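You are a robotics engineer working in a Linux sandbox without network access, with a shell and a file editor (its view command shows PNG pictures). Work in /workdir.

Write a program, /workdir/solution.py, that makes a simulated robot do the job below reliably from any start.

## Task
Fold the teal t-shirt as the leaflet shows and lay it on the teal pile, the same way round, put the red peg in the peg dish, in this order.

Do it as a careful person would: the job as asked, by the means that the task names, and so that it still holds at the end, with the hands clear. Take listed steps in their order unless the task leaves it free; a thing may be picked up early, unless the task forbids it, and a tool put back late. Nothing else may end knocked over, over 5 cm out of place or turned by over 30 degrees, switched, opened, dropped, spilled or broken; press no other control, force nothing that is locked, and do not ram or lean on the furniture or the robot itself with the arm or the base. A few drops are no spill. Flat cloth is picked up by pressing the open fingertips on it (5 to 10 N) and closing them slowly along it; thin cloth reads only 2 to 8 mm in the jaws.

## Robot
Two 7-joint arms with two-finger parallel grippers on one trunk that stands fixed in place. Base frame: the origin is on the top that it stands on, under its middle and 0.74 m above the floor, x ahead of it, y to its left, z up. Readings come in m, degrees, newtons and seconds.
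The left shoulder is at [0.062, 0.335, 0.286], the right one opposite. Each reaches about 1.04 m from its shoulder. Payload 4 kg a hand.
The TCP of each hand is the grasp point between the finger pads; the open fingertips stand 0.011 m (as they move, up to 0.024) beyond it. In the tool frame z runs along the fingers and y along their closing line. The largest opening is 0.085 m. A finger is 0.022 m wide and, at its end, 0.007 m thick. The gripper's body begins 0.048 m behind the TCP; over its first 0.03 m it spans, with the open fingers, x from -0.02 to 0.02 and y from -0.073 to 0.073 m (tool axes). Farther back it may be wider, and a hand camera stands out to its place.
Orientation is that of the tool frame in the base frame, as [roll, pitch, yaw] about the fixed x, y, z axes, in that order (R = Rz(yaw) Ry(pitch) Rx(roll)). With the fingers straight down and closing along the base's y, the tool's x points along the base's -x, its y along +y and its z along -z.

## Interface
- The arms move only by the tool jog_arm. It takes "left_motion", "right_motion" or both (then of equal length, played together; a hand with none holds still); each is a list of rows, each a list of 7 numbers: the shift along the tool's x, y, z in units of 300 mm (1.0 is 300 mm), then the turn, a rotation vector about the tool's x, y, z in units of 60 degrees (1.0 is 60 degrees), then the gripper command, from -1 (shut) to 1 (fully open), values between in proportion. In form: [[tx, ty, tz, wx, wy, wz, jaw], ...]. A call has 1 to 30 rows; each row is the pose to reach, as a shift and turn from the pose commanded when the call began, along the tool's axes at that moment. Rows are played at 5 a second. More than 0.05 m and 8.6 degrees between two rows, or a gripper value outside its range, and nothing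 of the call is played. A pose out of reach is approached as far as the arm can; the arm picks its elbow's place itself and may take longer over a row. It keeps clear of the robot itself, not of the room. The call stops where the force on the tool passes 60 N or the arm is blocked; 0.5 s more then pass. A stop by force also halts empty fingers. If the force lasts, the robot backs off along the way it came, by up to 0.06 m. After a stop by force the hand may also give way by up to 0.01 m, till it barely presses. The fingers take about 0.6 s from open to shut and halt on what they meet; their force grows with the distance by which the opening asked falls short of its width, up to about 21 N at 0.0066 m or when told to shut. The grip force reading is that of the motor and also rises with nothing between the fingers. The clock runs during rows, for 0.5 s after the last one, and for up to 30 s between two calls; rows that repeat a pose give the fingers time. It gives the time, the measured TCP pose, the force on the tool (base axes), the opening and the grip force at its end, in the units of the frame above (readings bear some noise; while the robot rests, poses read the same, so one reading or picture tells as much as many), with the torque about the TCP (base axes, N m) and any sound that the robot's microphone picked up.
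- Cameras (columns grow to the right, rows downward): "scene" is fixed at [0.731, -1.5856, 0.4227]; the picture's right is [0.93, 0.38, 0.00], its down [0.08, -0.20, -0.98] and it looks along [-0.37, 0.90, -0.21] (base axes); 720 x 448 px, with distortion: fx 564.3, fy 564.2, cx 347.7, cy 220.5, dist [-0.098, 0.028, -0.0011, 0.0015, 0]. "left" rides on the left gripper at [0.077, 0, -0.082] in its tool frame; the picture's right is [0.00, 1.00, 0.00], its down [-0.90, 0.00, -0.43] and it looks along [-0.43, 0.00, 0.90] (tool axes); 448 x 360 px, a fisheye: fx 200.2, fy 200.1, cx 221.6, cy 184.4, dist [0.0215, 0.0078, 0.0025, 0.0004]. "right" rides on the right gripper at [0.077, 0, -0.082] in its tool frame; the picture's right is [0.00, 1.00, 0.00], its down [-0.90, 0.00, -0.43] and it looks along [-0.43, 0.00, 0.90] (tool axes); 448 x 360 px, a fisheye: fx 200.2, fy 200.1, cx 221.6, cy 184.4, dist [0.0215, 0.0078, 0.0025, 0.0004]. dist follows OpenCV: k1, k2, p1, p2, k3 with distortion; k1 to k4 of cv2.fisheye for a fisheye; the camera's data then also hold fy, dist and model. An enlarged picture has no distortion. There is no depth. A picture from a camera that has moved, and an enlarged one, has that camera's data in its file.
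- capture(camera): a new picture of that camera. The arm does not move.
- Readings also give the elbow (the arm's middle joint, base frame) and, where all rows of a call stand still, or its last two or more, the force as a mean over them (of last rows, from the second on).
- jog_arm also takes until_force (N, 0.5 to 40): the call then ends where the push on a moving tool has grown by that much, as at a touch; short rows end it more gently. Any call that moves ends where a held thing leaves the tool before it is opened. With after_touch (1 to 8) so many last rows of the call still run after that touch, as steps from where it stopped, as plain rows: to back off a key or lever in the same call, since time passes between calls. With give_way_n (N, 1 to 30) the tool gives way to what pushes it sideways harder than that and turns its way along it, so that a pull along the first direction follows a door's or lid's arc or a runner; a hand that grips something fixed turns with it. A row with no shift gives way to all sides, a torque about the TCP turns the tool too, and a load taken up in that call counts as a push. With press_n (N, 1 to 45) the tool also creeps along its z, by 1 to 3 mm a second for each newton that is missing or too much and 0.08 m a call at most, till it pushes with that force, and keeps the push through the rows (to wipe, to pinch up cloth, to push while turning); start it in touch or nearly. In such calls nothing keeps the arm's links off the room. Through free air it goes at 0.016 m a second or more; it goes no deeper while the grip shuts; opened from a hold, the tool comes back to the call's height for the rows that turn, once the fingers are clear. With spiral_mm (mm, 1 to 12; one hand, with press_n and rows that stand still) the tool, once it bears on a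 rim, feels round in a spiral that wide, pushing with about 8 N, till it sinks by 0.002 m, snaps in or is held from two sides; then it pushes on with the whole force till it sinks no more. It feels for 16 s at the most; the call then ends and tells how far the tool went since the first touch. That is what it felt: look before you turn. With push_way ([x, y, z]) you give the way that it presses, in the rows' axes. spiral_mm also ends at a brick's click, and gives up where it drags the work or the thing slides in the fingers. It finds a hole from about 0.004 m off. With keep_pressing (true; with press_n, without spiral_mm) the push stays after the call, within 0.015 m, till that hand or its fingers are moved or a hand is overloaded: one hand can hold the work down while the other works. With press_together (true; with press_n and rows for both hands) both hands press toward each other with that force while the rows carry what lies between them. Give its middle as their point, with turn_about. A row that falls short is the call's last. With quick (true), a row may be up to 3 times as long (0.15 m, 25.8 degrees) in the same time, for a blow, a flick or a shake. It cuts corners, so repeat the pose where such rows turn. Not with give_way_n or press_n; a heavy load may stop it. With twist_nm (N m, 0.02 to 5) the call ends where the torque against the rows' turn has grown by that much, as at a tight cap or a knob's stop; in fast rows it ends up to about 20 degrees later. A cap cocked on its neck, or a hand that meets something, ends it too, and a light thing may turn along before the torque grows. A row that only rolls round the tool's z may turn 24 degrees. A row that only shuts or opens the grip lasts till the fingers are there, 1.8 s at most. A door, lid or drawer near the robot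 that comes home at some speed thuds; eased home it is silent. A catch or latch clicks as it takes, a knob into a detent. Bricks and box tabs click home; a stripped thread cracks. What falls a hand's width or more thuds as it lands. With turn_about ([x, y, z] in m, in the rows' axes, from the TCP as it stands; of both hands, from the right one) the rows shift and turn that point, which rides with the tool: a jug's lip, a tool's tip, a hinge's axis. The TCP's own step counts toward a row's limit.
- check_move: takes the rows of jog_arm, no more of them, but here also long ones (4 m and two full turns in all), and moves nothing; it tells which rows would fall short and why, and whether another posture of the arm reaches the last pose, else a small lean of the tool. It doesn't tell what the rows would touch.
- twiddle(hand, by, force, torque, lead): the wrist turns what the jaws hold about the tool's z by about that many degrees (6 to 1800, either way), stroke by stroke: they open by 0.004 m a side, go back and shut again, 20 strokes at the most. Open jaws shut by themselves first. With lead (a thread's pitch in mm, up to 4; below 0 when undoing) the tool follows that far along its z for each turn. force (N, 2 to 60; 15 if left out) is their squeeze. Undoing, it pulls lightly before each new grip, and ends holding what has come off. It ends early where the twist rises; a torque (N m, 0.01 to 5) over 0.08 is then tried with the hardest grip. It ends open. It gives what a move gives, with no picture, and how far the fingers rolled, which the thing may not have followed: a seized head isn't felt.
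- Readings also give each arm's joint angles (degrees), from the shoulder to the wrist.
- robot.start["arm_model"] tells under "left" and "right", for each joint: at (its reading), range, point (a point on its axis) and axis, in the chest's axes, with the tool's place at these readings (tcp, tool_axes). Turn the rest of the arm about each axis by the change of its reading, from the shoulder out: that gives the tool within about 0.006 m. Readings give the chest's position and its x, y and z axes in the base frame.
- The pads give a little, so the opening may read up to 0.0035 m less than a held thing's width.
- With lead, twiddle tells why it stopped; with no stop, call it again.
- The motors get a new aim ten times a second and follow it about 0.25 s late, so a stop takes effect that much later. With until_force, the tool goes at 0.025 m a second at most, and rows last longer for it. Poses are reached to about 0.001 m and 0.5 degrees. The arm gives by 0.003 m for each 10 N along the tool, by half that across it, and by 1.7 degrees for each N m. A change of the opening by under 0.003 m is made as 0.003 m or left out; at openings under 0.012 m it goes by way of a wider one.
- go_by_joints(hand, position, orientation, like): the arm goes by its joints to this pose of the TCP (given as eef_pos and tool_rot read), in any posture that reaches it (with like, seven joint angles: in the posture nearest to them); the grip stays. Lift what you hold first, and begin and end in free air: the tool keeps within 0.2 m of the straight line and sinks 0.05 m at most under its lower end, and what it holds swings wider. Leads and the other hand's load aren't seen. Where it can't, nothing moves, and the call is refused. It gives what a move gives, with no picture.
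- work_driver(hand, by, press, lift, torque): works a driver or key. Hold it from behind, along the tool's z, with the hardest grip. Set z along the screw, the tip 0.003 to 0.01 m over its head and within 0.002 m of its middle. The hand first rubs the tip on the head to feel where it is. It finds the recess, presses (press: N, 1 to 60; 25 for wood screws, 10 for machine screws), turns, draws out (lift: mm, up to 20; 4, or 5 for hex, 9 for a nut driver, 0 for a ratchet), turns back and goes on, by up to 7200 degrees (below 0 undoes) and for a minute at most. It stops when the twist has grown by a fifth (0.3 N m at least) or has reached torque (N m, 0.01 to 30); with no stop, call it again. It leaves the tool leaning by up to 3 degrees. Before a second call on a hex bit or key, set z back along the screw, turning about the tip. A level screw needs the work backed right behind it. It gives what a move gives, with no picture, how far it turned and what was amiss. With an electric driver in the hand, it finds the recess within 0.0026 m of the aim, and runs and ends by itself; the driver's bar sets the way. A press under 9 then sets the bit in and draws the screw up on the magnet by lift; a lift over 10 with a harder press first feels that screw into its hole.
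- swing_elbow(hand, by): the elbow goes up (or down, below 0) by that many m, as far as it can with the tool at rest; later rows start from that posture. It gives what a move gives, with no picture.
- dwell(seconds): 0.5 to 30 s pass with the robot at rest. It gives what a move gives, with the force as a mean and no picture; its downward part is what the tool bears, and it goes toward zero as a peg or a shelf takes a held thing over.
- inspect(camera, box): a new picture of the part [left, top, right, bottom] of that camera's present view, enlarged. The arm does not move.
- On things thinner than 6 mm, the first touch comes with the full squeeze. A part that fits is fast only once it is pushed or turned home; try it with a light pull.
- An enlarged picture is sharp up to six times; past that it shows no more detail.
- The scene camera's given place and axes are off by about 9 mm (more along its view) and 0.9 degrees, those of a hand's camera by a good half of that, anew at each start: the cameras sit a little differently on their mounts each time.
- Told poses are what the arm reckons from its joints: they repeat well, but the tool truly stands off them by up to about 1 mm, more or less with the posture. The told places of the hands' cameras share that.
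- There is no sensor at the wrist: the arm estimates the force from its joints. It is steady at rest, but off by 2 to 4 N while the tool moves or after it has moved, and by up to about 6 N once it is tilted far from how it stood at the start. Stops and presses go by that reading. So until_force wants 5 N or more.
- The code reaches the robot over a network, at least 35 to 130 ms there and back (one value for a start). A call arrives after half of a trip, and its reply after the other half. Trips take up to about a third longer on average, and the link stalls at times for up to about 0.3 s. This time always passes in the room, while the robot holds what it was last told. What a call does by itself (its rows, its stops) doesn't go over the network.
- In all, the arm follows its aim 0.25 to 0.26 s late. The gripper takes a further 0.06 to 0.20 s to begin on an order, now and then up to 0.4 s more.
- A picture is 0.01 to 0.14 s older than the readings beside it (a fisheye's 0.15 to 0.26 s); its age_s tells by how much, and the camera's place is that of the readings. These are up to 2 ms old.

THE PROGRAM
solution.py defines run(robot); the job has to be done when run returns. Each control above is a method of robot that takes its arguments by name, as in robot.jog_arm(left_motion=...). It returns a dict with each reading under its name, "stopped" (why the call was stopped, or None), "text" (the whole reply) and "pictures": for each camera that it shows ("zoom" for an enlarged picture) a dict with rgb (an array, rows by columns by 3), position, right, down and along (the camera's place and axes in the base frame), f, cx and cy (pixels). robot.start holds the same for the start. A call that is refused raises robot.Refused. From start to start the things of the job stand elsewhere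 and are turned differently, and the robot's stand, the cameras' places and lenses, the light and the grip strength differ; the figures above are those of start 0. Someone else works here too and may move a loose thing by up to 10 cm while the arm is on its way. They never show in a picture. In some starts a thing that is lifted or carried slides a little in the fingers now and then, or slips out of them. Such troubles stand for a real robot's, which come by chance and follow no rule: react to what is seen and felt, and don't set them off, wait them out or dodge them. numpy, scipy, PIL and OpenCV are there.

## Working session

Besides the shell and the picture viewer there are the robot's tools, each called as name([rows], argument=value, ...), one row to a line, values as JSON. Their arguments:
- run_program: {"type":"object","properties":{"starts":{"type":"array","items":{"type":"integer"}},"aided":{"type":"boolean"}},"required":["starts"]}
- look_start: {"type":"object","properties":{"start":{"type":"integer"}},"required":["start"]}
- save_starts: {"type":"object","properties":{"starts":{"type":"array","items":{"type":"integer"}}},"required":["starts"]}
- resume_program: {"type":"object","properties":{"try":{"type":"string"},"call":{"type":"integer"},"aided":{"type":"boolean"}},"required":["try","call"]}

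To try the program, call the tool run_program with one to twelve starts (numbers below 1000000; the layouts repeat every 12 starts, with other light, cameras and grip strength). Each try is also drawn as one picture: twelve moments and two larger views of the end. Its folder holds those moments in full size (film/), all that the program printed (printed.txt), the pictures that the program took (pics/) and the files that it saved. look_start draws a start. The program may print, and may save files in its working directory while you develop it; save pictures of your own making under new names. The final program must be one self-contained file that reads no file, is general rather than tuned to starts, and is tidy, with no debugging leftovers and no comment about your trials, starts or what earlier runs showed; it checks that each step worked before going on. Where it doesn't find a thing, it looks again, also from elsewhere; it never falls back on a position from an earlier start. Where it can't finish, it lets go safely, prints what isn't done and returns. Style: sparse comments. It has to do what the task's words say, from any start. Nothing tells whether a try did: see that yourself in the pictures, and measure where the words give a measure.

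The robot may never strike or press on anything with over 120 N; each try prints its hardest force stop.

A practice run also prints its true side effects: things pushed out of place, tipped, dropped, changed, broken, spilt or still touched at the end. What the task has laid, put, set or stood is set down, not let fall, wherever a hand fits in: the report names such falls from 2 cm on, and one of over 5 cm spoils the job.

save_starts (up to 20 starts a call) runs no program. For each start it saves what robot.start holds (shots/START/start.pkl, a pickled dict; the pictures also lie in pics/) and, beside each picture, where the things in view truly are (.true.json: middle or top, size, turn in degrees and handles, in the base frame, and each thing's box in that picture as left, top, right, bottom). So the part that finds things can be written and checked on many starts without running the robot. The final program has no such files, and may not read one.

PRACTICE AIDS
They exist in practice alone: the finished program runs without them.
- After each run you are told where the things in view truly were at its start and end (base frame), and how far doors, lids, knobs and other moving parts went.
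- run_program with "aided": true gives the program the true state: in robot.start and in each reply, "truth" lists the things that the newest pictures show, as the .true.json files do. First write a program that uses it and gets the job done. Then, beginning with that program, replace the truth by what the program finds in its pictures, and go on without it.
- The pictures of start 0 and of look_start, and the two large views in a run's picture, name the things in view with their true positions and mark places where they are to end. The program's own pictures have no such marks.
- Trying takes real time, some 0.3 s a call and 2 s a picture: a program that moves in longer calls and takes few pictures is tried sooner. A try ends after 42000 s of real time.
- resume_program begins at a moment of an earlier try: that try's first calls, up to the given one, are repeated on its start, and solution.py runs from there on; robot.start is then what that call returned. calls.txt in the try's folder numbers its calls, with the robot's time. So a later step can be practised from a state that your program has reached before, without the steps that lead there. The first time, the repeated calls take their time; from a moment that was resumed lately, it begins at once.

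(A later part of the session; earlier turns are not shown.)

```bash
cd /workdir; ls; ls runs | tail -30; cat dev/main.py
```

```text
dev
pics
runs
shots
solution.py
start0
010_start4
010_start5
010_start6
010_start7
010_start8
010_start9
011_start0
011_start1
011_start10
011_start11
011_start2
011_start3
011_start4
011_start5
011_start6
011_start7
011_start8
011_start9
013_start12
013_start13
013_start14
013_start15
013_start16
013_start17
013_start18
013_start19
013_start20
013_start21
013_start22
013_start23
"""Fold the t-shirt, lay it on the pile, then put the peg in its dish.

The shirt stays print up: each of the leaflet's three creases is pinched with both
hands, lifted, and laid down again so that the part beyond it trails underneath.
"""
from collections import namedtuple
from contextlib import suppress
from itertools import product

import cv2
import numpy as np
from scipy import ndimage
from scipy.optimize import least_squares
from scipy.spatial.transform import Rotation as Rot

X, Y, Z = np.eye(3)
HANDS = ("left", "right")
OPEN = 0.085
CAMERA_IN_TOOL = np.array([0.077, 0, -0.082])
RIGHT_SHOULDER = np.array([0.062, -0.335, 0.286])
WRIST_BEHIND_TCP = 0.31
WRIST_REACH = (0.26, 0.715)
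ELBOW_OUT = dict(position=[0.5, -0.25, 0.2], orientation=[180, 0, 0], like=[-31, 46, -74, 94, 46, 76, -51])
LEFT_PARK = np.array([0.36, 0.48, 0.28])
OUTLOOKS = [[((0.42, 0.14), 0.42), ((0.4, -0.08), 0.34), ((0.39, -0.29), 0.45)],
            [((0.4, -0.4), 0.45), ((0.3, -0.18), 0.45), ((0.44, 0.02), 0.42), ((0.32, 0.2), 0.42)]]

# Balls (centre, radius) round the hand, in tool axes, and round the robot's own mast and pedestals.
HAND_BALLS = [((0, s * 0.024, 0), 0.013) for s in (1, -1)] + [((0, s * 0.038, -0.06), 0.024) for s in (1, -1)] + [
    ((0, 0, -0.11), 0.04), ((0, 0, -0.17), 0.047), ((0.075, 0, -0.095), 0.025), ((0.06, 0, -0.2), 0.04)]
STAND_BALLS = [((0, 0, 0.025), 0.052), ((0, 0, 0.07), 0.042), ((-0.02, 0, 0.16), 0.022), ((-0.04, 0, 0.23), 0.022)] + [
    ((x, y, 0.1), 0.015) for x in (0, 0.022, 0.044, 0.066) for y in (-0.015, 0.015)] + [
    ((0.062, y, z), 0.058) for y in (-0.335, 0.335) for z in (0.04, 0.11, 0.18, 0.25)]

CELL = 0.001
TABLE = ((-0.05, -0.62), (0.66, 0.37))
CLOTH = 0.003
STRIP_LEVEL = 0.009
PEG_LEVEL = 0.012
RIM_LEVEL = 0.033

# Sides are numbered +1 (the robot's left) and -1; creases are measured from the shirt's centre line.
SIDES = {"left": 1, "right": -1}
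CREASES = {1: 0.083, -1: 0.089}
SIDE_TILTS = {1: {"left": 25, "right": 25}, -1: {"left": 0, "right": 40}}
SIDE_PINCH = 0.05
SIDE_PRESS = 9
SECOND_PULL = 0.012
MIDDLE_PINCH = 0.06
MIDDLE_PRESS = 10
MIDDLE_SPREAD = 0.04
MIDDLE_LEAN = {"left": 14, "right": 28}
TOE_IN = 6
TRAIL = 0.05
PAT_HEIGHT = 0.01
PAT_BACK = 0.04

Pose = namedtuple("Pose", "place turn opening", defaults=(None, None))
Shape = namedtuple("Shape", "neck along length width")
Peg = namedtuple("Peg", "middle along length")


class Unfinished(Exception):
    pass


def unit(v):
    return v / np.linalg.norm(v)


def heading(v):
    return np.degrees(np.arctan2(v[1], v[0]))


def leftward(v):
    return np.cross(Z, v)


def downward(facing):
    """Fingers straight down, the hand's camera on the side of the direction given."""
    return Rot.from_euler("xz", [180, heading(facing)], degrees=True)


def leaning(turn, toward, degrees):
    """The same turn with the fingertips swung toward a level direction."""
    return Rot.from_rotvec(np.cross(toward, Z) * degrees, degrees=True) * turn


def finger_length(opening):
    """How far the fingertips stand beyond the TCP."""
    return np.sqrt(0.057 ** 2 - (opening / 2 - 0.006) ** 2) - 0.033


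def tips_at(point, turn, opening=0.0):
    return Pose(point - turn.apply(Z) * finger_length(opening), turn, opening)


def lowest_corner(turn, opening=0.0):
    """How far a leaning hand's lowest fingertip corner lies under the point between its tips."""
    return 0.011 * abs(turn.apply(X)[2]) + (opening / 2 + 0.006) * abs(turn.apply(Y)[2])


def across_strip(hand, along, tilt=0.0, toe=0.0):
    """Jaws closing along the strip, the hand leaning out to its own side and tilted ahead."""
    outward = SIDES[hand] * leftward(along)
    return leaning(leaning(downward(outward), -outward, MIDDLE_LEAN[hand] + toe), -along, tilt)


def at_middle(hand, point, along, tilt=0.0, opening=0.0, toe=0.0):
    return tips_at(point + SIDES[hand] * leftward(along) * MIDDLE_SPREAD, across_strip(hand, along, tilt, toe), opening)


def wrist_distance(pose):
    return np.linalg.norm(pose.place - pose.turn.apply(Z) * WRIST_BEHIND_TCP - RIGHT_SHOULDER)


def clearance(pose, balls):
    own = pose.place + pose.turn.apply([c for c, _ in HAND_BALLS])
    gaps = np.linalg.norm(own[:, None] - np.array([c for c, _ in balls]), axis=-1)
    return (gaps - np.add.outer([r for _, r in HAND_BALLS], [r for _, r in balls])).min()


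def project(cam, points):
    rel = np.asarray(points, float) - cam["position"]
    x, y, z = rel @ cam["right"], rel @ cam["down"], rel @ cam["along"]
    if cam.get("model") != "fisheye": return np.stack([cam["cx"] + cam["f"] * x / z, cam["cy"] + cam["f"] * y / z], -1)  #X
    r = np.maximum(np.hypot(x, y), 1e-9)
    angle = np.arctan2(r, z)
    scale = angle * np.polyval([*cam["dist"][::-1], 1], angle * angle) / r
    return np.stack([cam["cx"] + cam["f"] * x * scale, cam["cy"] + cam["fy"] * y * scale], -1)


def remount(cam, error):
    """The camera's data with a shift and a turn of its mount, both in its own axes."""
    axes = np.array([cam["right"], cam["down"], cam["along"]], float)
    right, down, along = Rot.from_rotvec(error[3:]).as_matrix().T @ axes
    return {**cam, "position": cam["position"] + error[:3] @ axes, "right": right, "down": down, "along": along}


def ridden(cam, now, then):
    """The camera's data as they would be with its hand at another pose."""
    spin = then.turn * now.turn.inv()
    return {**cam, "position": then.place + spin.apply(cam["position"] - now.place),
            **{axis: spin.apply(cam[axis]) for axis in ("right", "down", "along")}}


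def calibrate(sights):
    """Mount error and true places of marks from sights (camera, mark's name, its apparent place)."""
    names = sorted({name for _, name, _ in sights})
    first = np.array([np.mean([seen for _, n, seen in sights if n == name], 0) for name in names])

    def places(x):
        return dict(zip(names, first + x[6:].reshape(-1, 3)))

    def misfit(x):
        marks = places(x)
        pixels = [project(remount(cam, x[:6]), marks[name]) - project(cam, seen) for cam, name, seen in sights]
        level = [(marks[name][2] - CLOTH) / 0.0005 for name in names if name != "pile"]
        return np.r_[np.ravel(pixels) / 0.3, x[:6] / [0.004, 0.004, 0.008, 0.008, 0.008, 0.008], level]

    fit = least_squares(misfit, np.zeros(6 + first.size), loss="soft_l1", f_scale=2.0, x_scale=0.005, max_nfev=40)
    return fit.x[:6], places(fit.x)


class Garment:
    """A garment's outline and the middle of its print, as points on the table's plane."""

    def __init__(self, rim, middle, area, motif):
        self.rim, self.middle, self.area, self.motif = rim, middle, area, motif

    def local(self, origin, along):
        rel = self.rim - origin
        return rel @ along, rel @ leftward(along)

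    def side(self, origin, along, sign, span):
        """Slope and offset of the left (+1) or right (-1) edge over a span along the garment."""
        a, b = self.local(origin, along)
        keep = (a > span[0]) & (a < span[1]) & (sign * b > 0)
        return np.polyfit(a[keep], b[keep], 1)

    def ends(self, origin, along):
        a, b = self.local(origin, along)
        central = abs(b) < 0.03
        return np.median(a[central & (a < a.mean())]), np.median(a[central & (a > a.mean())])

    def shape(self, along, span):
        """The shape squared to the side edges over a share of the length, from a rough direction."""
        origin = self.middle
        for _ in range(3):
            near, far = self.ends(origin, along)
            part = near + np.array(span) * (far - near)
            left, right = (self.side(origin, along, sign, part) for sign in (1, -1))
            slope, offset = (left + right) / 2
            origin = origin + leftward(along) * offset
            along = unit(along + leftward(along) * slope)
        near, far = self.ends(origin, along)
        return Shape(origin + along * near, along, far - near, np.polyval(left - right, part.mean()))

    def shape_by_print(self, along):
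        """The same, but with its centre line through the print, however the sides are folded."""
        shape = self.shape(along, (0.5, 0.93))
        near, far = self.ends(self.motif, shape.along)
        return shape._replace(neck=self.motif + shape.along * near, length=far - near)

    def reach(self, shape, sign):
        return (sign * self.local(shape.neck, shape.along)[1]).max()


class Plan:
    """A picture redrawn as seen from straight above, true to scale at one height."""

    def __init__(self, cam, height, area=TABLE):
        x, y = np.meshgrid(*(np.arange(a, b, CELL) for a, b in zip(area[0][:2], area[1][:2])), indexing="ij")
        self.points = np.stack([x, y, np.zeros_like(x)], -1)
        pixels = project(cam, self.points + height * Z).astype(np.float32)
        rgb = cv2.remap(np.ascontiguousarray(cam["rgb"]), pixels[..., 0], pixels[..., 1], cv2.INTER_LINEAR)
        r, g, b = np.moveaxis(cv2.GaussianBlur(rgb.astype(np.float32), (0, 0), 1.0), -1, 0)
        self.teal = (np.minimum(g, b) - r) / (g + r + 20)
        self.red = (r - g) / (r + g + 20) > 0.19
        self.crimson = r + b - 2 * g

    def blobs(self, mask, least):
        labels, count = ndimage.label(ndimage.binary_opening(mask, iterations=2))
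        areas = np.bincount(labels.ravel()) * CELL ** 2
        return [labels == i for i in range(1, count + 1) if areas[i] > least]

    def rim(self, mask):
        lines = cv2.findContours(mask.astype(np.uint8), cv2.RETR_EXTERNAL, cv2.CHAIN_APPROX_NONE)[0]
        columns, rows = max(lines, key=len)[:, 0].T
        return self.points[rows, columns]

    def garments(self):
        """The teal garments that show their print."""
        found = []
        for mask in self.blobs(self.teal > 0.045, 0.02):
            whole = ndimage.binary_fill_holes(mask)
            depth = ndimage.distance_transform_edt(whole & ~mask) * CELL
            if depth.max() > 0.008:
                motif = self.points[depth > depth.max() / 2].mean(0)
                found.append(Garment(self.rim(whole), self.points[whole].mean(0), whole.sum() * CELL ** 2, motif))
        return found

    def garment_near(self, point):
        near = [g for g in self.garments() if np.linalg.norm((g.middle - point)[:2]) < 0.16]
        return min(near, key=lambda g: np.linalg.norm(g.middle - point), default=None)

    def has_moved(self, garment):
        """Whether cloth now shows in a band round the garment's known outline."""
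        outside = np.ones(self.teal.shape, np.uint8)
        cv2.fillPoly(outside, [np.round((garment.rim - self.points[0, 0]) / CELL).astype(np.int32)[:, 1::-1]], 0)
        gap = ndimage.distance_transform_edt(outside) * CELL
        log("spill", [int(((gap > g) & (gap < 0.04) & (self.teal > 0.1)).sum()) for g in (0.005, 0.01, 0.015, 0.02)])  #X
        return ((gap > 0.015) & (gap < 0.04) & (self.teal > 0.1)).sum() * CELL ** 2 > 0.0012

    def red_rims(self):
        """Outlines of the red things that lie wholly inside the plan."""
        blobs = self.blobs(ndimage.binary_closing(self.red, iterations=2), 0.0005)
        return [self.rim(mask) for mask in blobs if mask[4:-4, 4:-4].sum() == mask.sum()]

    def peg(self, dish):
        """The peg, if it lies outside the dish."""
        for rim in self.red_rims():
            middle, size, _ = cv2.minAreaRect(rim[:, :2].astype(np.float32))
            if 0.06 < max(size) < 0.1 and min(size) < 0.04 and np.linalg.norm(middle - dish[:2]) > 0.068:
                along = np.linalg.svd(rim - rim.mean(0), full_matrices=False)[2][0]
                ends = (rim - rim.mean(0)) @ along
                return Peg(rim.mean(0) + along * (ends.min() + ends.max()) / 2, along, np.ptp(ends))
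        return None

    def dish(self):
        for rim in self.red_rims():
            hull = cv2.convexHull(rim[:, :2].astype(np.float32))
            middle, radius = cv2.minEnclosingCircle(hull)
            if 0.05 < radius < 0.075 and cv2.contourArea(hull) > 0.75 * np.pi * radius ** 2:
                return np.array([*middle, 0.0])
        return None

    def has_peg_in(self, dish):
        ridge = ndimage.white_tophat(self.crimson, size=round(0.025 / CELL)) > 25
        return (ridge & (np.linalg.norm(self.points - dish, axis=-1) < 0.042)).sum() * CELL ** 2 > 0.0004

    def red_reach(self, origin, along):
        """How far red goes on from a point, in a narrow lane."""
        rel = self.points[ndimage.binary_opening(self.red)] - origin
        return (rel @ along)[abs(rel @ leftward(along)) < 0.018].max(initial=0)


class Arms:
    def __init__(self, robot):
        self.robot, self.state = robot, robot.start
        self.opening = {hand: OPEN for hand in HANDS}

    def pose(self, hand):
        turn = Rot.from_euler("xyz", self.state[hand + "_tool_rot"], degrees=True)
        return Pose(np.array(self.state[hand + "_eef_pos"], float), turn, self.opening[hand])

    def holding(self):
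        return {hand for hand in HANDS if self.opening[hand] == 0 and self.state[hand + "_width"] > 0.0016}

    def rows(self, hand, path):
        now = self.pose(hand)
        back = now.turn.inv()
        return [[*back.apply(p.place - now.place) / 0.3, *(back * p.turn).as_rotvec(degrees=True) / 60,
                 np.clip(2 * p.opening / OPEN - 1, -1, 1)] for p in path]

    def play(self, paths, **options):
        """Plays one pose a row for each hand, and goes on if a hand loses its hold. True if it ended at a touch."""
        while any(paths.values()):
            held, done = self.holding(), 30
            self.state = self.robot.jog_arm(**{hand + "_motion": np.array(self.rows(hand, path[:done])).tolist()
                                               for hand, path in paths.items()}, **options)
            short(self, {h: p[:30][-1] for h, p in paths.items()})  #X
            stopped = self.state["stopped"]
            if stopped:
                done = int(np.argmin(sum(np.linalg.norm([p.place - self.pose(hand).place for p in path[:done]], axis=1)
                                         for hand, path in paths.items())))
            self.opening.update({hand: path[:max(done, 1)][-1].opening for hand, path in paths.items()})
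            if stopped and "until_force" in options:
                return True
            if stopped and not held - self.holding():
                raise Unfinished(stopped)
            paths = {hand: path[done:] for hand, path in paths.items()}
        return False

    def move(self, left=None, right=None, step=0.047, rest=0, **options):
        """Takes the hands through their waypoints together; a waypoint's missing parts are kept."""
< truncated lines 364-477 >
....length)
                    else:
                        shapes[name] = garment.shape(unit(garment.motif - garment.middle), (0.25, 0.8))
                sights += [(cam, mark, place + CLOTH * Z) for mark, place in marks.items()]
        return sights, shapes

    def fold_shirt(self):
        """Looks at the shirt before each fold and makes the one that is due."""
        shape, level = self.survey(), CLOTH
        length = shape.length
        for _ in range(8):
            shirt = self.find_garment("the shirt", shape, level)
            shape = shirt.shape_by_print(shape.along)
            reaches = {sign: shirt.reach(shape, sign) for sign in CREASES}
            log("shirt", shape, reaches)  #X
            if level != CLOTH: note(self.arms, "S", (0.12, -0.4, 0), (0.6, -0.03, 0.03), True)  #X
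            if abs(shape.length - length) > 0.06:
                raise Unfinished("the shirt no longer lies stretched out")
            unfolded = [sign for sign in CREASES if reaches[sign] > CREASES[sign] + 0.028]
            if unfolded:
                laid = self.fold_side(shirt, level, shape, unfolded[0], reaches, len(unfolded) == 1)
                if laid:
                    shape, level = laid, STRIP_LEVEL
            elif self.fold_onto_pile(shirt, shirt.shape(shape.along, (0.25, 0.75))):
                return
        raise Unfinished("the folds did not take")

    def fold_side(self, shirt, level, start, sign, reaches, last):
        """Lifts a side's crease and lays it down with side and sleeve underneath. Returns the shirt's new place."""
        arms, crease, tilts = self.arms, CREASES[sign], SIDE_TILTS[sign]
        if last:
            goal = start._replace(neck=start.neck + sign * leftward(start.along) * SECOND_PULL)
            folded = -sign * np.polyval(shirt.side(start.neck, start.along, -sign, (0.05, 0.4)), 0.2)
            swing = folded + crease - SIDE_PINCH / 2
        else:
            pile = self.pile
            pile_side = min((pile.neck + pile.along * a - leftward(pile.along) * pile.width / 2)[1] for a in (0, pile.length))
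            goal = start._replace(neck=np.array([0.152, min(-0.095, pile_side - 0.085) - crease, 0]), along=X)
            swing = reaches[sign] - crease + 0.01
        hang = max(reaches[sign] - crease - SIDE_PINCH / 2, 0.1)
        stations = {"left": 0.055, "right": start.length - 0.05}
        outward, outward_then = sign * leftward(start.along), sign * leftward(goal.along)
        points = {hand: start.neck + start.along * a + outward * crease for hand, a in stations.items()}
        laid = {hand: goal.neck + goal.along * (a - 0.002 * SIDES[hand]) + outward_then * (crease - SIDE_PINCH / 2)
                for hand, a in stations.items()}

        def rising(hand, share):
            arc = share * np.pi / 2
            ridge = points[hand] - outward * SIDE_PINCH / 2
            point = ridge + (laid[hand] - outward_then * swing - ridge) * ((1 - np.cos(arc) + share) / 2 if last else share)
            turn = leaning(downward(start.along + (goal.along - start.along) * share), -outward_then, tilts[hand] * share / 2)
            return tips_at(point + Z * (0.004 + (hang + 0.012) * (np.sin(arc) + share) / 2), turn)

        def laying(hand, out, height, tilt=1.0, opening=0.0):
            turn = leaning(downward(goal.along), -outward_then, tilts[hand] * tilt)
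            return tips_at(laid[hand] + outward_then * out + Z * height, turn, opening)

        arms.move(left=[Pose(np.array([0.3, 0.05, 0.2]), downward(X), SIDE_PINCH), Pose(points["left"] + [0.04, 0.05, 0.14])],
                  right=[Pose(points["right"] + [-0.03, 0, 0.2], downward(X), SIDE_PINCH), Pose(points["right"] + 0.14 * Z)], rest=1)
        grips = {hand: (point, downward(start.along), -outward) for hand, point in points.items()}
        ready = not Plan(self.picture(), level).has_moved(shirt) and arms.pinch(grips, SIDE_PINCH, SIDE_PRESS, CLOTH)
        if ready:
            arms.both(rising, [(0.1,), (0.25,), (0.4,), (0.55,), (0.7,), (0.85,), (1,)], step=0.04)
            note(arms, "up")  #X
            arms.both(laying, [(0.02 - swing, hang - 0.003, 0.7), (0.045 - swing, hang - 0.022, 0.9), (-0.56 * swing, 0.068),
                               (-0.42 * swing, 0.048), (-0.28 * swing, 0.032), (-0.14 * swing, 0.021), (0, 0.016)], step=0.03)
            note(arms, "low")  #X
            arms.both(laying, [(0.002, 0.018, 1, 0.012), (0.004, 0.019, 1, 0.022), (0.008, 0.02, 1, 0.024), (0.025, 0.022, 0.8, 0.024),
                               (0.045, 0.024, 0.6, 0.024), (0.055, 0.05, 0.4, 0.024), (0.04, 0.11, 0.1, 0.024)])
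        arms.move(left=[Pose(np.array([0.28, 0.0, 0.2]), downward(X), OPEN), Pose(np.array([0.33, 0.15, 0.25]))],
                  right=[Pose(laid["right"] + [-0.03, 0, 0.2], downward(X), OPEN), Pose(laid["right"] + [-0.1, 0, 0.26])])
        return goal if ready else None

    def fold_onto_pile(self, shirt, strip):
        """Lifts the strip by its middle and drapes both halves on the pile, the collar's on top."""
        arms = self.arms
        arms.move(left=Pose(LEFT_PARK))
        self.pile = self.find_garment("the pile", self.pile, self.pile_level).shape(self.pile.along, (0.25, 0.8))
        log("strip", strip, self.pile)  #X
        middle, left = strip.neck + strip.along * (strip.length / 2 - 0.004), leftward(strip.along)
        apart = {hand: Pose(middle + sign * left * 0.13 + 0.15 * Z, across_strip(hand, strip.along), MIDDLE_PINCH) for hand, sign in SIDES.items()}
        arms.move(right=Pose(middle - 0.13 * Y + 0.28 * Z, downward(X - Y)))
        arms.move(left=[Pose(np.array([0.38, 0.2, 0.24]), downward(X + Y)), apart["left"]],
                  right=[Pose(middle - 0.13 * Y + 0.22 * Z), apart["right"]], rest=1)
        grips = {hand: (middle + sign * left * MIDDLE_SPREAD, apart[hand].turn, -strip.along) for hand, sign in SIDES.items()}
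        ready = not Plan(self.picture(), STRIP_LEVEL).has_moved(shirt) and arms.pinch(grips, MIDDLE_PINCH, MIDDLE_PRESS, 0.008)
        if ready:
            hang = strip.length / 2 - MIDDLE_PINCH / 2 + 0.004
            middle = middle - strip.along * MIDDLE_PINCH / 2
            arms.both(lambda hand, height: at_middle(hand, middle + Z * height, strip.along, toe=TOE_IN * min(1, height / 0.15)),
                      [(0.02,), (0.06,), (0.15,), (hang + self.pile_level + 0.024,)], step=0.035)
            note(arms, "up")  #X
            if not arms.holding():
                raise Unfinished("the shirt slipped out of both hands")
            middle = self.drape(hang)
        arms.move(left=[Pose(middle + [0, 0.15, 0.2], downward(X + Y), OPEN), Pose(LEFT_PARK, downward(X))],
                  right=[Pose(middle + [-0.04, -0.1, 0.2], downward(X - Y), OPEN), Pose(middle + [-0.1, -0.08, 0.27], downward(X))])
        return ready

    def drape(self, hang):
        """Draws the hanging shirt onto the pile from its collar end and pats the fold. Returns where the hands let go."""
        arms, pile = self.arms, self.pile
        top = Z * (self.pile_level + 0.008)
        laid = pile.neck + pile.along * (pile.length + 0.004 - MIDDLE_PINCH / 2) + top
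        tilt = next((t for t in range(30, 0, -2)
                     if wrist_distance(at_middle("right", laid + 0.03 * Z + 0.015 * pile.along, pile.along, t)) < WRIST_REACH[1]), 0)
        log("tilt", tilt)  #X

        def over_pile(hand, ahead, height, share=1.0, opening=0.0):
            return at_middle(hand, laid + pile.along * ahead + Z * height, pile.along, tilt * share, opening, TOE_IN * min(1, height / 0.1))

        def trailing(height):
            return 0.028 - height - TRAIL * min(1, (height - 0.028) / 0.06), height

        def patting(hand, height):
            turn = across_strip(hand, pile.along)
            point = pile.neck + pile.along * (pile.length - PAT_BACK) + SIDES[hand] * leftward(pile.along) * (pile.width / 2 - 0.02)
            return tips_at(point + top + Z * (height + lowest_corner(turn)), turn, 0.04)

        start = trailing(hang - 0.02)[0] - 0.035
        arms.both(over_pile, [(start, hang + 0.016, 0.3)], step=0.035)
        arms.robot.capture(camera="right")  #X
        arms.both(over_pile, [(start + 0.015, hang - 0.012, 0.5), (*trailing(hang - 0.02), 0.7), (*trailing(0.12), 0.9), trailing(0.088)], step=0.025)
        note(arms, "lay1", (0.2, 0, 0), (0.6, 0.33, 0.18))  #X
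        arms.both(over_pile, [trailing(0.06), trailing(0.04), (0, 0.028)], step=0.025)
        note(arms, "lay2")  #X
        arms.both(over_pile, [(0.002, 0.03, 1, 0.025), (0.004, 0.031, 1, 0.038), (0.008, 0.032, 1, 0.04), (0.02, 0.045, 0.8, 0.04),
                              (0.02, 0.075, 0.5, 0.04)])
        arms.both(patting, [(0.065,), (0.035,), (PAT_HEIGHT,)], step=0.03, rest=2)
        note(arms, "pat")  #X
        arms.both(patting, [(0.08,)], step=0.03)
        return laid

    def overhang(self):
        """How far the shirt now stands out over the pile's outline."""
        pile = self.pile
        self.stack = self.find_garment("the shirt on the pile", pile, self.pile_level + 0.024)
        note(self.arms, "S3", pile.neck + pile.along * 0.1 - [0.14, 0.13, 0], pile.neck + pile.along * 0.1 + [0.14, 0.13, 0.09], True)  #X
        a, b = self.stack.local(pile.neck, pile.along)
        neck = self.stack.ends(pile.neck, pile.along)[0]
        log("overhang", abs(b).max() - pile.width / 2, a.max() - pile.length, -neck)  #X
        return max(abs(b).max() - pile.width / 2, a.max() - pile.length, -neck)

    def obstacles(self):
        return STAND_BALLS + [(point + Z * (self.pile_level + 0.028), 0.02) for point in self.stack.rim[::20]]

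    def peg_grip(self, peg, dish):
        """The grip across the peg that keeps the hand best clear of its surroundings."""
        balls = self.obstacles() + [(dish + [0.055 * np.cos(a), 0.055 * np.sin(a), 0.028], 0.01) for a in np.arange(0, 2 * np.pi, 0.3)]
        options = []
        for facing, shift, pitch, roll in product((peg.along, -peg.along), (0, -0.012, 0.012), (0, -6, 6, -14, 14, -22, 22), (0, -10, 10)):
            turn = leaning(leaning(downward(facing), facing, pitch), leftward(facing), roll)
            pose = tips_at(peg.middle + facing * shift + Z * (0.002 + lowest_corner(turn, 0.03)), turn, 0.02)._replace(opening=0.044)
            if facing[0] > -0.45 and WRIST_REACH[0] < wrist_distance(pose) < WRIST_REACH[1]:
                awkward = 0.0002 * abs(pitch) + 0.0005 * abs(roll) + 0.2 * abs(shift) - 0.001 * facing[0]
                options.append((min(clearance(pose, balls), 0.02) - awkward, pose))
        score, pose = max(options, key=lambda option: option[0], default=(-1, None))
        log("grip score", score)  #X
        if score < -0.015:
            raise Unfinished("the hand does not fit where the peg lies")
        return pose

    def pick_peg(self, peg, dish):
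        """Returns the grip, or None if the peg has moved or is not in the hand."""
        arms, grip = self.arms, self.peg_grip(peg, dish)
        hover = grip.place - grip.turn.apply(Z) * 0.09
        arms.move(right=[Pose(hover * (X + Y) + 0.2 * Z, grip.turn), Pose(hover, None, 0.06)], rest=2)
        seen = Plan(self.picture(), PEG_LEVEL, (peg.middle - 0.1, peg.middle + 0.1)).peg(dish)
        log("peg", peg, seen)  #X
        if seen and np.linalg.norm(seen.middle - peg.middle) < 0.012 and abs(seen.along @ peg.along) > 0.97:
            arms.move(right=Pose((hover + grip.place) / 2, None, grip.opening))
            if not arms.move(right=grip, step=0.01, until_force=12):
                arms.move(right=grip._replace(opening=0.0), rest=1)
            note(arms, "peg shut")  #X
        arms.move(right=[Pose(hover), Pose(hover + 0.06 * Z)], step=0.03)
        return grip if arms.holding() else None

    def place_peg(self, grip, peg, dish):
        arms = self.arms
        beside = np.array([max(dish[0], 0.19), dish[1] - 0.16, 0])
        dish = self.find("the dish", beside, 0.32, lambda cam: Plan(cam, RIM_LEVEL).dish())
        if not arms.holding():
            return
        ahead = peg.along * np.sign(peg.along @ grip.turn.apply(X))
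        in_hand = Plan(ridden(self.picture(), arms.pose("right"), grip), 0.003, (peg.middle - 0.075, peg.middle + 0.075))
        slide = np.clip(in_hand.red_reach(peg.middle, ahead) - peg.length / 2, -0.025, 0.025)
        log("dish", dish, "slide", slide)  #X
        options = []
        for yaw in range(-90, 91, 15):
            spin = Rot.from_euler("z", yaw - heading(ahead), degrees=True)
            pose = Pose(dish + spin.apply(grip.place - peg.middle - ahead * slide) + 0.005 * Z, spin * grip.turn)
            options.append((min(clearance(pose, self.obstacles()), 0.03) - 0.00005 * abs(yaw), pose))
        rest = max(options, key=lambda option: option[0])[1]
        arms.move(right=[Pose(rest.place + 0.15 * Z, rest.turn), Pose(rest.place + 0.045 * Z)], step=0.035)
        touched = arms.move(right=Pose(rest.place - 0.008 * Z), step=0.005, until_force=6)
        note(arms, "peg down")  #X
        if touched and arms.holding() and arms.pose("right").place[2] > rest.place[2] + 0.015:
            arms.move(right=Pose(rest.place + 0.15 * Z), step=0.03)
            return
        arms.move(right=Pose(None, None, 0.04), rest=1)
        arms.move(right=Pose(rest.place + 0.15 * Z), step=0.03)

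    def stow_peg(self):
        arms, around = self.arms, np.array([0.24, 0.07, 0])
        for _ in range(6):
            dish = self.find("the dish", around, 0.38, lambda cam: Plan(cam, RIM_LEVEL).dish())
            peg = self.search(around, 0.38, lambda cam: Plan(cam, PEG_LEVEL).peg(dish))
            if peg:
                grip = self.pick_peg(peg, dish)
                for _ in range(3):
                    if arms.holding():
                        self.place_peg(grip, peg, dish)
                if arms.holding():
                    raise Unfinished("the peg does not go down into the dish")
                arms.move(right=Pose(None, None, OPEN))
            cam = self.look((max(dish[0], 0.15), min(dish[1], 0.18)), 0.3)
            dish = Plan(cam, RIM_LEVEL).dish()
            if dish is not None and Plan(cam, 0.02, (dish - 0.07, dish + 0.07)).has_peg_in(dish):
                return
            if not peg:
                raise Unfinished("could not find the peg")
        raise Unfinished("could not get the peg into the dish")


def run(robot):
    job = Job(robot)
    variant(robot, job)  #X
    undone = "folding the t-shirt onto the pile and putting the peg in the dish"
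    try:
        job.fold_shirt()
        overhang = job.overhang()
        if overhang > 0.025:
            print(f"Not done neatly: the t-shirt stands out {overhang * 1000:.0f} mm over the pile.")
        undone = "putting the peg in the dish"
        job.stow_peg()
    except (Unfinished, robot.Refused) as trouble:
        print(f"Not done: {undone} ({trouble}).")
        with suppress(Unfinished, robot.Refused):
            job.arms.let_go()
```

```bash
cd /workdir/dev; cat m.py; cat pick.py; cat mont.py; cat build.sh; cat v7.py; cat hooks.py; python3 m.py 013 $(seq 12 23)
```

```text
import sys,re,json,numpy as np
run=sys.argv[1]
for k in map(int,sys.argv[2:] or range(12)):
    L=open(f'/workdir/runs/{run}_start{k}/log.txt').read().split('\n')
    T=json.load(open(f'/workdir/shots/{k%12}/pics/000_scene.true.json'))['things']
    p=max([t for t in T if t['name'].startswith('folded')],key=lambda t:t['centre'][2])
    a=np.radians(p['yaw']-90); d=np.array([np.cos(a),np.sin(a)]); n=np.array([-d[1],d[0]]); c=np.array(p['centre'][:2])
    if k==0: print(p)
    t=eval([l for l in L if l.startswith('TRUTH S3')][-1][9:])[0]
    f=lambda q:(np.array([(np.array(q[:2])-c)@d,(np.array(q[:2])-c)@n])*1e3).round().astype(int)
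    print(k,'c',f(t['centre']),'neck',f(t['neck']),'cor',*sorted([tuple(map(int,f(q))) for q in t['corners']]),'top',t['top_z'],'hem',*[tuple(map(int,f(q))) for q in t['own_corners'][:2]],'slv',*[tuple(map(int,f(q))) for q in t['own_corners'][2:]],t['lies_open'])
import sys,glob
# pick.py RUN kind index starts...
run,kind=sys.argv[1:3]; idx=[int(i) for i in sys.argv[3].split(',')]
for k in (sys.argv[4:] or range(12)):
    F=sorted(glob.glob(f'/workdir/runs/{run}_start{k}/pics/*_{kind}.png'))
    for i in idx:
        if -len(F)<=i<len(F): print(F[i])
import cv2,glob,numpy as np,sys
def mont(fs,cols=3,out='/workdir/pics/z.png',W=640):
    ims=[]
    for f in fs:
        i=cv2.imread(f); s=W/i.shape[1]; i=cv2.resize(i,None,fx=s,fy=s,interpolation=cv2.INTER_AREA if s<1 else cv2.INTER_CUBIC)
        cv2.putText(i,f.split('/')[-3].split('_')[-1]+' '+f.split('/')[-1],(4,16),0,0.5,(0,0,255),2); ims.append(i)
    while len(ims)%cols: ims.append(ims[0]*0)
    rows=[]
    for k in range(0,len(ims),cols):
        H=max(i.shape[0] for i in ims[k:k+cols])
        rows.append(np.hstack([cv2.copyMakeBorder(i,0,H-i.shape[0],0,W-i.shape[1],0) for i in ims[k:k+cols]]))
    cv2.imwrite(out,np.vstack(rows))
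if __name__=="__main__":
    mont(sys.argv[3:],int(sys.argv[1]),W=int(sys.argv[2]))
#!/bin/bash
# build.sh final | build.sh variants.py
cd /workdir
if [ "$1" = final ]; then grep -v '#X$' dev/main.py > solution.py; else cat dev/main.py dev/hooks.py "$1" > solution.py; fi
python3 -c "compile(open('solution.py').read(),'s','exec')"
def variant(robot, job):
    k = which(robot); V = {}
    V["MIDDLE_SPREAD"] = [0.035, 0.042][k % 2]
    V["TOE_IN"] = [5, 9][k // 2 % 2]
    V["MIDDLE_PINCH"] = [0.05, 0.06][(k + k // 2 + k // 4) % 2]
    V["TRAIL"] = [0.045, 0.06][k // 4 % 2]
    V["PAT_HEIGHT"] = [0.007, 0.011][k // 6]
    V["PAT_BACK"] = [0.035, 0.05][k // 3 % 2]
    globals().update(V); log(k, V, robot.start["right_eef_pos"])


import time
np.set_printoptions(precision=4, suppress=True, linewidth=250)
T0 = time.time(); LOG = open('log.txt', 'w'); G = {}
STARTS={0: (0.425, -0.3395), 1: (0.4609, -0.2894), 2: (0.3885, -0.4827), 3: (0.3861, -0.4487), 4: (0.4701, -0.5832), 5: (0.4319, -0.3908), 6: (0.4382, -0.3209), 7: (0.4769, -0.3877), 8: (0.4366, -0.4601), 9: (0.4065, -0.3603), 10: (0.4637, -0.413), 11: (0.4496, -0.4089)}
def which(robot):
    p=robot.start["right_eef_pos"]; return min(STARTS,key=lambda k:np.hypot(STARTS[k][0]-p[0],STARTS[k][1]-p[1]))
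def log(*a): print(*a, file=LOG, flush=True)
def keep_truth(reply): G['truth'] = reply.get('truth')
def short(arms, ends):
    if arms.state["stopped"]: log("STOP", arms.state["stopped"])
    for h, p in ends.items():
        q = arms.pose(h); e = np.linalg.norm(q.place - p.place); r = np.degrees((q.turn.inv() * p.turn).magnitude())
        if e > 0.012 or r > 3: log("SHORT", h, round(e, 4), round(r, 1), p.place, arms.state[h + '_joint angles'], arms.state["text"].split('\n')[-1][:300])
def scene_zoom(robot, lo, hi):
    cam = robot.start["pictures"].get("scene")
    P = np.array([[x,y,z] for x in(lo[0],hi[0]) for y in(lo[1],hi[1]) for z in(lo[2],hi[2])]) - cam["position"]
    z = P @ cam["along"]; uv = np.c_[cam["cx"] + cam["f"] * (P @ cam["right"]) / z, cam["cy"] + cam["f"] * (P @ cam["down"]) / z]
    a, c = np.clip(uv.min(0),0,[719,447]), np.clip(uv.max(0),0,[719,447])
    robot.inspect(camera="scene", box=[int(a[0]),int(a[1]),int(c[0]),int(c[1])])
def note(arms, tag, lo=None, hi=None, top=False):
    L = arms.state
    log(tag, "t=%.1f" % L["time_s"], *[f"| {h[0]} {np.array(L[h+'_eef_pos'])} F{np.array(L[h+'_ft_force'])} w={L[h+'_width']} g={L[h+'_gripper_force']} q{np.round(L[h+'_joint angles']).astype(int)}" for h in HANDS], "rt=%.0f" % (time.time() - T0))
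    if top:
        arms.robot.inspect(camera="right", box=[112,20,332,240] if tag[:2] != "S3" else [147,55,297,205])
        log("TRUTH", tag, [t for t in G.get('truth') or [] if t['name'] == 'teal t-shirt'])
    if lo is not None: scene_zoom(arms.robot, lo, hi)
12 c [11 -3] neck [-98  -1] cor (-101, 77) (-88, -98) (104, 87) (110, -79) top 0.077 hem (-98, -52) (-87, 24) slv (-32, -9) (-31, 41) 0.27
13 c [12 -2] neck [-98  -1] cor (-99, 76) (-91, -87) (106, 88) (110, -83) top 0.076 hem (-95, -38) (-64, 14) slv (-37, 3) (-25, 48) 0.27
14 c [13  1] neck [-94   1] cor (-93, -87) (-84, 93) (105, -91) (106, 90) top 0.076 hem (-89, -20) (-89, 17) slv (-30, 10) (-17, 51) 0.27
15 c [10 -3] neck [-97   1] cor (-99, 82) (-96, -95) (102, -90) (107, 87) top 0.076 hem (-87, -33) (-69, 19) slv (-29, -19) (-22, 43) 0.27
16 c [7 1] neck [-101    5] cor (-98, 87) (-94, -93) (106, -77) (107, 81) top 0.076 hem (-103, -39) (-99, 20) slv (-44, 5) (-22, 33) 0.26
17 c [ 8 -2] neck [-101    1] cor (-94, 91) (-91, -100) (105, 89) (108, -78) top 0.073 hem (-99, -56) (-98, 25) slv (-35, -14) (-47, 36) 0.28
18 c [ 9 -2] neck [-102   -3] cor (-101, 76) (-88, -101) (100, -88) (106, 90) top 0.075 hem (-97, -43) (-92, 12) slv (-30, -22) (-35, 39) 0.27
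19 c [10  2] neck [-97   4] cor (-86, 99) (-83, -107) (106, -87) (109, 79) top 0.078 hem (-92, -50) (-94, 27) slv (-22, 28) (-14, 21) 0.28
20 c [10  2] neck [-98   5] cor (-94, -90) (-92, 91) (104, -88) (104, 90) top 0.077 hem (-89, -26) (-97, 36) slv (-24, -5) (-32, 48) 0.27
21 c [8 1] neck [-100    8] cor (-90, 97) (-88, -97) (97, -94) (103, 91) top 0.074 hem (-101, -41) (-107, 44) slv (-40, -11) (-29, 44) 0.27
22 c [ 9 -1] neck [-97 -13] cor (-99, -80) (-98, 80) (100, 91) (103, -91) top 0.085 hem (-93, -25) (-102, 31) slv (-38, -8) (-20, 51) 0.26
23 c [11 -3] neck [-98  -9] cor (-88, -101) (-87, 97) (104, 81) (111, -86) top 0.076 hem (-88, -37) (-83, 44) slv (-36, -27) (-35, 45) 0.28
```

```bash
cd /workdir/dev; sed -n 355,480p main.py
```

```text
        self.play(paths, press_n=force)
        note(self, "shut")  #X

    def pinch(self, grips, opening, force, thickness):
        """grips: hand -> (point on the cloth, turn, way to the finger that stays put). True if all hold cloth."""
        for extra in (0, 3):
            self.gather(grips, opening, force + extra, thickness)
            grips = {hand: grip for hand, grip in grips.items() if hand not in self.holding()}
            if not grips:
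                return True
        self.let_go()
        return False

    def let_go(self):
        """Sets down whatever is held, opens the hands and lifts them clear."""
        high = [hand for hand in self.holding() if self.pose(hand).place[2] > 0.045]
        if high:
            self.move(**{hand: Pose(self.pose(hand).place * (X + Y) + 0.028 * Z) for hand in high}, step=0.02, until_force=8)
        self.move(**{hand: Pose(None, None, max(self.opening[hand], 0.04)) for hand in HANDS}, rest=2)
        self.move(**{hand: Pose(np.maximum(self.pose(hand).place, [-1, -1, 0.2])) for hand in HANDS})


class Job:
    def __init__(self, robot):
        self.robot, self.arms = robot, Arms(robot)
        self.mount = np.zeros(6)
        self.pile = self.pile_level = self.stack = None

    def picture(self):
        reply = self.robot.capture(camera="right")
        keep_truth(reply)  #X
        return remount(reply["pictures"]["right"], self.mount)

    def look(self, over, height, facing=X):
        """A picture by the right hand's camera from straight above a point."""
        turn = leaning(downward(facing), facing, 10)
        place = np.array([over[0], over[1], height]) - turn.apply(CAMERA_IN_TOOL)
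        self.arms.move(right=Pose(place, turn), rest=2)
        return self.picture()

    def search(self, over, height, read):
        """Looks from above a point, and from round about it, till read(picture) finds the thing."""
        for shift in (0 * Z, 0.05 * Z - 0.08 * Y, 0.05 * X + 0.04 * Y, 0.06 * Z + 0.08 * X - 0.16 * Y):
            found = read(self.look(over + shift, height + shift[2]))
            if found is not None:
                return found
        return None

    def find(self, what, over, height, read):
        found = self.search(over, height, read)
        if found is None:
            raise Unfinished(f"could not find {what}")
        return found

    def find_garment(self, what, shape, level):
        middle = shape.neck + shape.along * shape.length / 2
        return self.find(what, middle + 0.02 * X, 0.42, lambda cam: Plan(cam, level).garment_near(middle))

    def survey(self):
        """Finds shirt and pile and, from several views of them, how the right camera sits on its mount."""
        self.arms.move(left=[Pose(np.array([0.42, 0.25, 0.3]), downward(-Y)), Pose(LEFT_PARK, downward(X))],
                       right=[Pose(np.array([0.45, -0.33, 0.33])), Pose(np.array([0.43, -0.28, 0.36]))])
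        views = [self.look((0.36, -0.28), 0.45, -X)]
        self.arms.state = self.robot.go_by_joints(hand="right", **ELBOW_OUT)
        for outlooks in OUTLOOKS:
            views += [self.look(over, height) for over, height in outlooks]
            sights, shapes = self.sights(views)
            if len(shapes) == 2:
                self.mount, marks = calibrate(sights)
                self.pile, self.pile_level = shapes["pile"], marks["pile"][2]
                log("mount", self.mount, marks, self.pile)  #X
                return shapes["shirt"]
        raise Unfinished("could not find a spread shirt and a pile, both print up")

    @staticmethod
    def sights(views):
        """The marks that the views show, and rough shapes of the shirt and the pile."""
        sights, shapes = [], {}
        for cam in views:
            for garment in Plan(cam, CLOTH).garments():
                name = "shirt" if garment.area > 0.09 else "pile"
                marks = {name: garment.motif}
                if np.linalg.norm((garment.middle - cam["position"])[:2]) < 0.12:
                    if name == "shirt":
                        shapes[name] = shape = garment.shape(unit(garment.middle - garment.motif), (0.5, 0.93))
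                        marks.update(neck=shape.neck, hem=shape.neck + shape.along * shape.length)
                    else:
                        shapes[name] = garment.shape(unit(garment.motif - garment.middle), (0.25, 0.8))
                sights += [(cam, mark, place + CLOTH * Z) for mark, place in marks.items()]
        return sights, shapes

    def fold_shirt(self):
        """Looks at the shirt before each fold and makes the one that is due."""
        shape, level = self.survey(), CLOTH
        length = shape.length
        for _ in range(8):
            shirt = self.find_garment("the shirt", shape, level)
            shape = shirt.shape_by_print(shape.along)
            reaches = {sign: shirt.reach(shape, sign) for sign in CREASES}
            log("shirt", shape, reaches)  #X
            if level != CLOTH: note(self.arms, "S", (0.12, -0.4, 0), (0.6, -0.03, 0.03), True)  #X
            if abs(shape.length - length) > 0.06:
                raise Unfinished("the shirt no longer lies stretched out")
            unfolded = [sign for sign in CREASES if reaches[sign] > CREASES[sign] + 0.028]
            if unfolded:
                laid = self.fold_side(shirt, level, shape, unfolded[0], reaches, len(unfolded) == 1)
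                if laid:
                    shape, level = laid, STRIP_LEVEL
            elif self.fold_onto_pile(shirt, shirt.shape(shape.along, (0.25, 0.75))):
                return
        raise Unfinished("the folds did not take")

    def fold_side(self, shirt, level, start, sign, reaches, last):
        """Lifts a side's crease and lays it down with side and sleeve underneath. Returns the shirt's new place."""
        arms, crease, tilts = self.arms, CREASES[sign], SIDE_TILTS[sign]
        if last:
            goal = start._replace(neck=start.neck + sign * leftward(start.along) * SECOND_PULL)
            folded = -sign * np.polyval(shirt.side(start.neck, start.along, -sign, (0.05, 0.4)), 0.2)
            swing = folded + crease - SIDE_PINCH / 2
        else:
            pile = self.pile
            pile_side = min((pile.neck + pile.along * a - leftward(pile.along) * pile.width / 2)[1] for a in (0, pile.length))
            goal = start._replace(neck=np.array([0.152, min(-0.095, pile_side - 0.085) - crease, 0]), along=X)
            swing = reaches[sign] - crease + 0.01
        hang = max(reaches[sign] - crease - SIDE_PINCH / 2, 0.1)
        stations = {"left": 0.055, "right": start.length - 0.05}
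```

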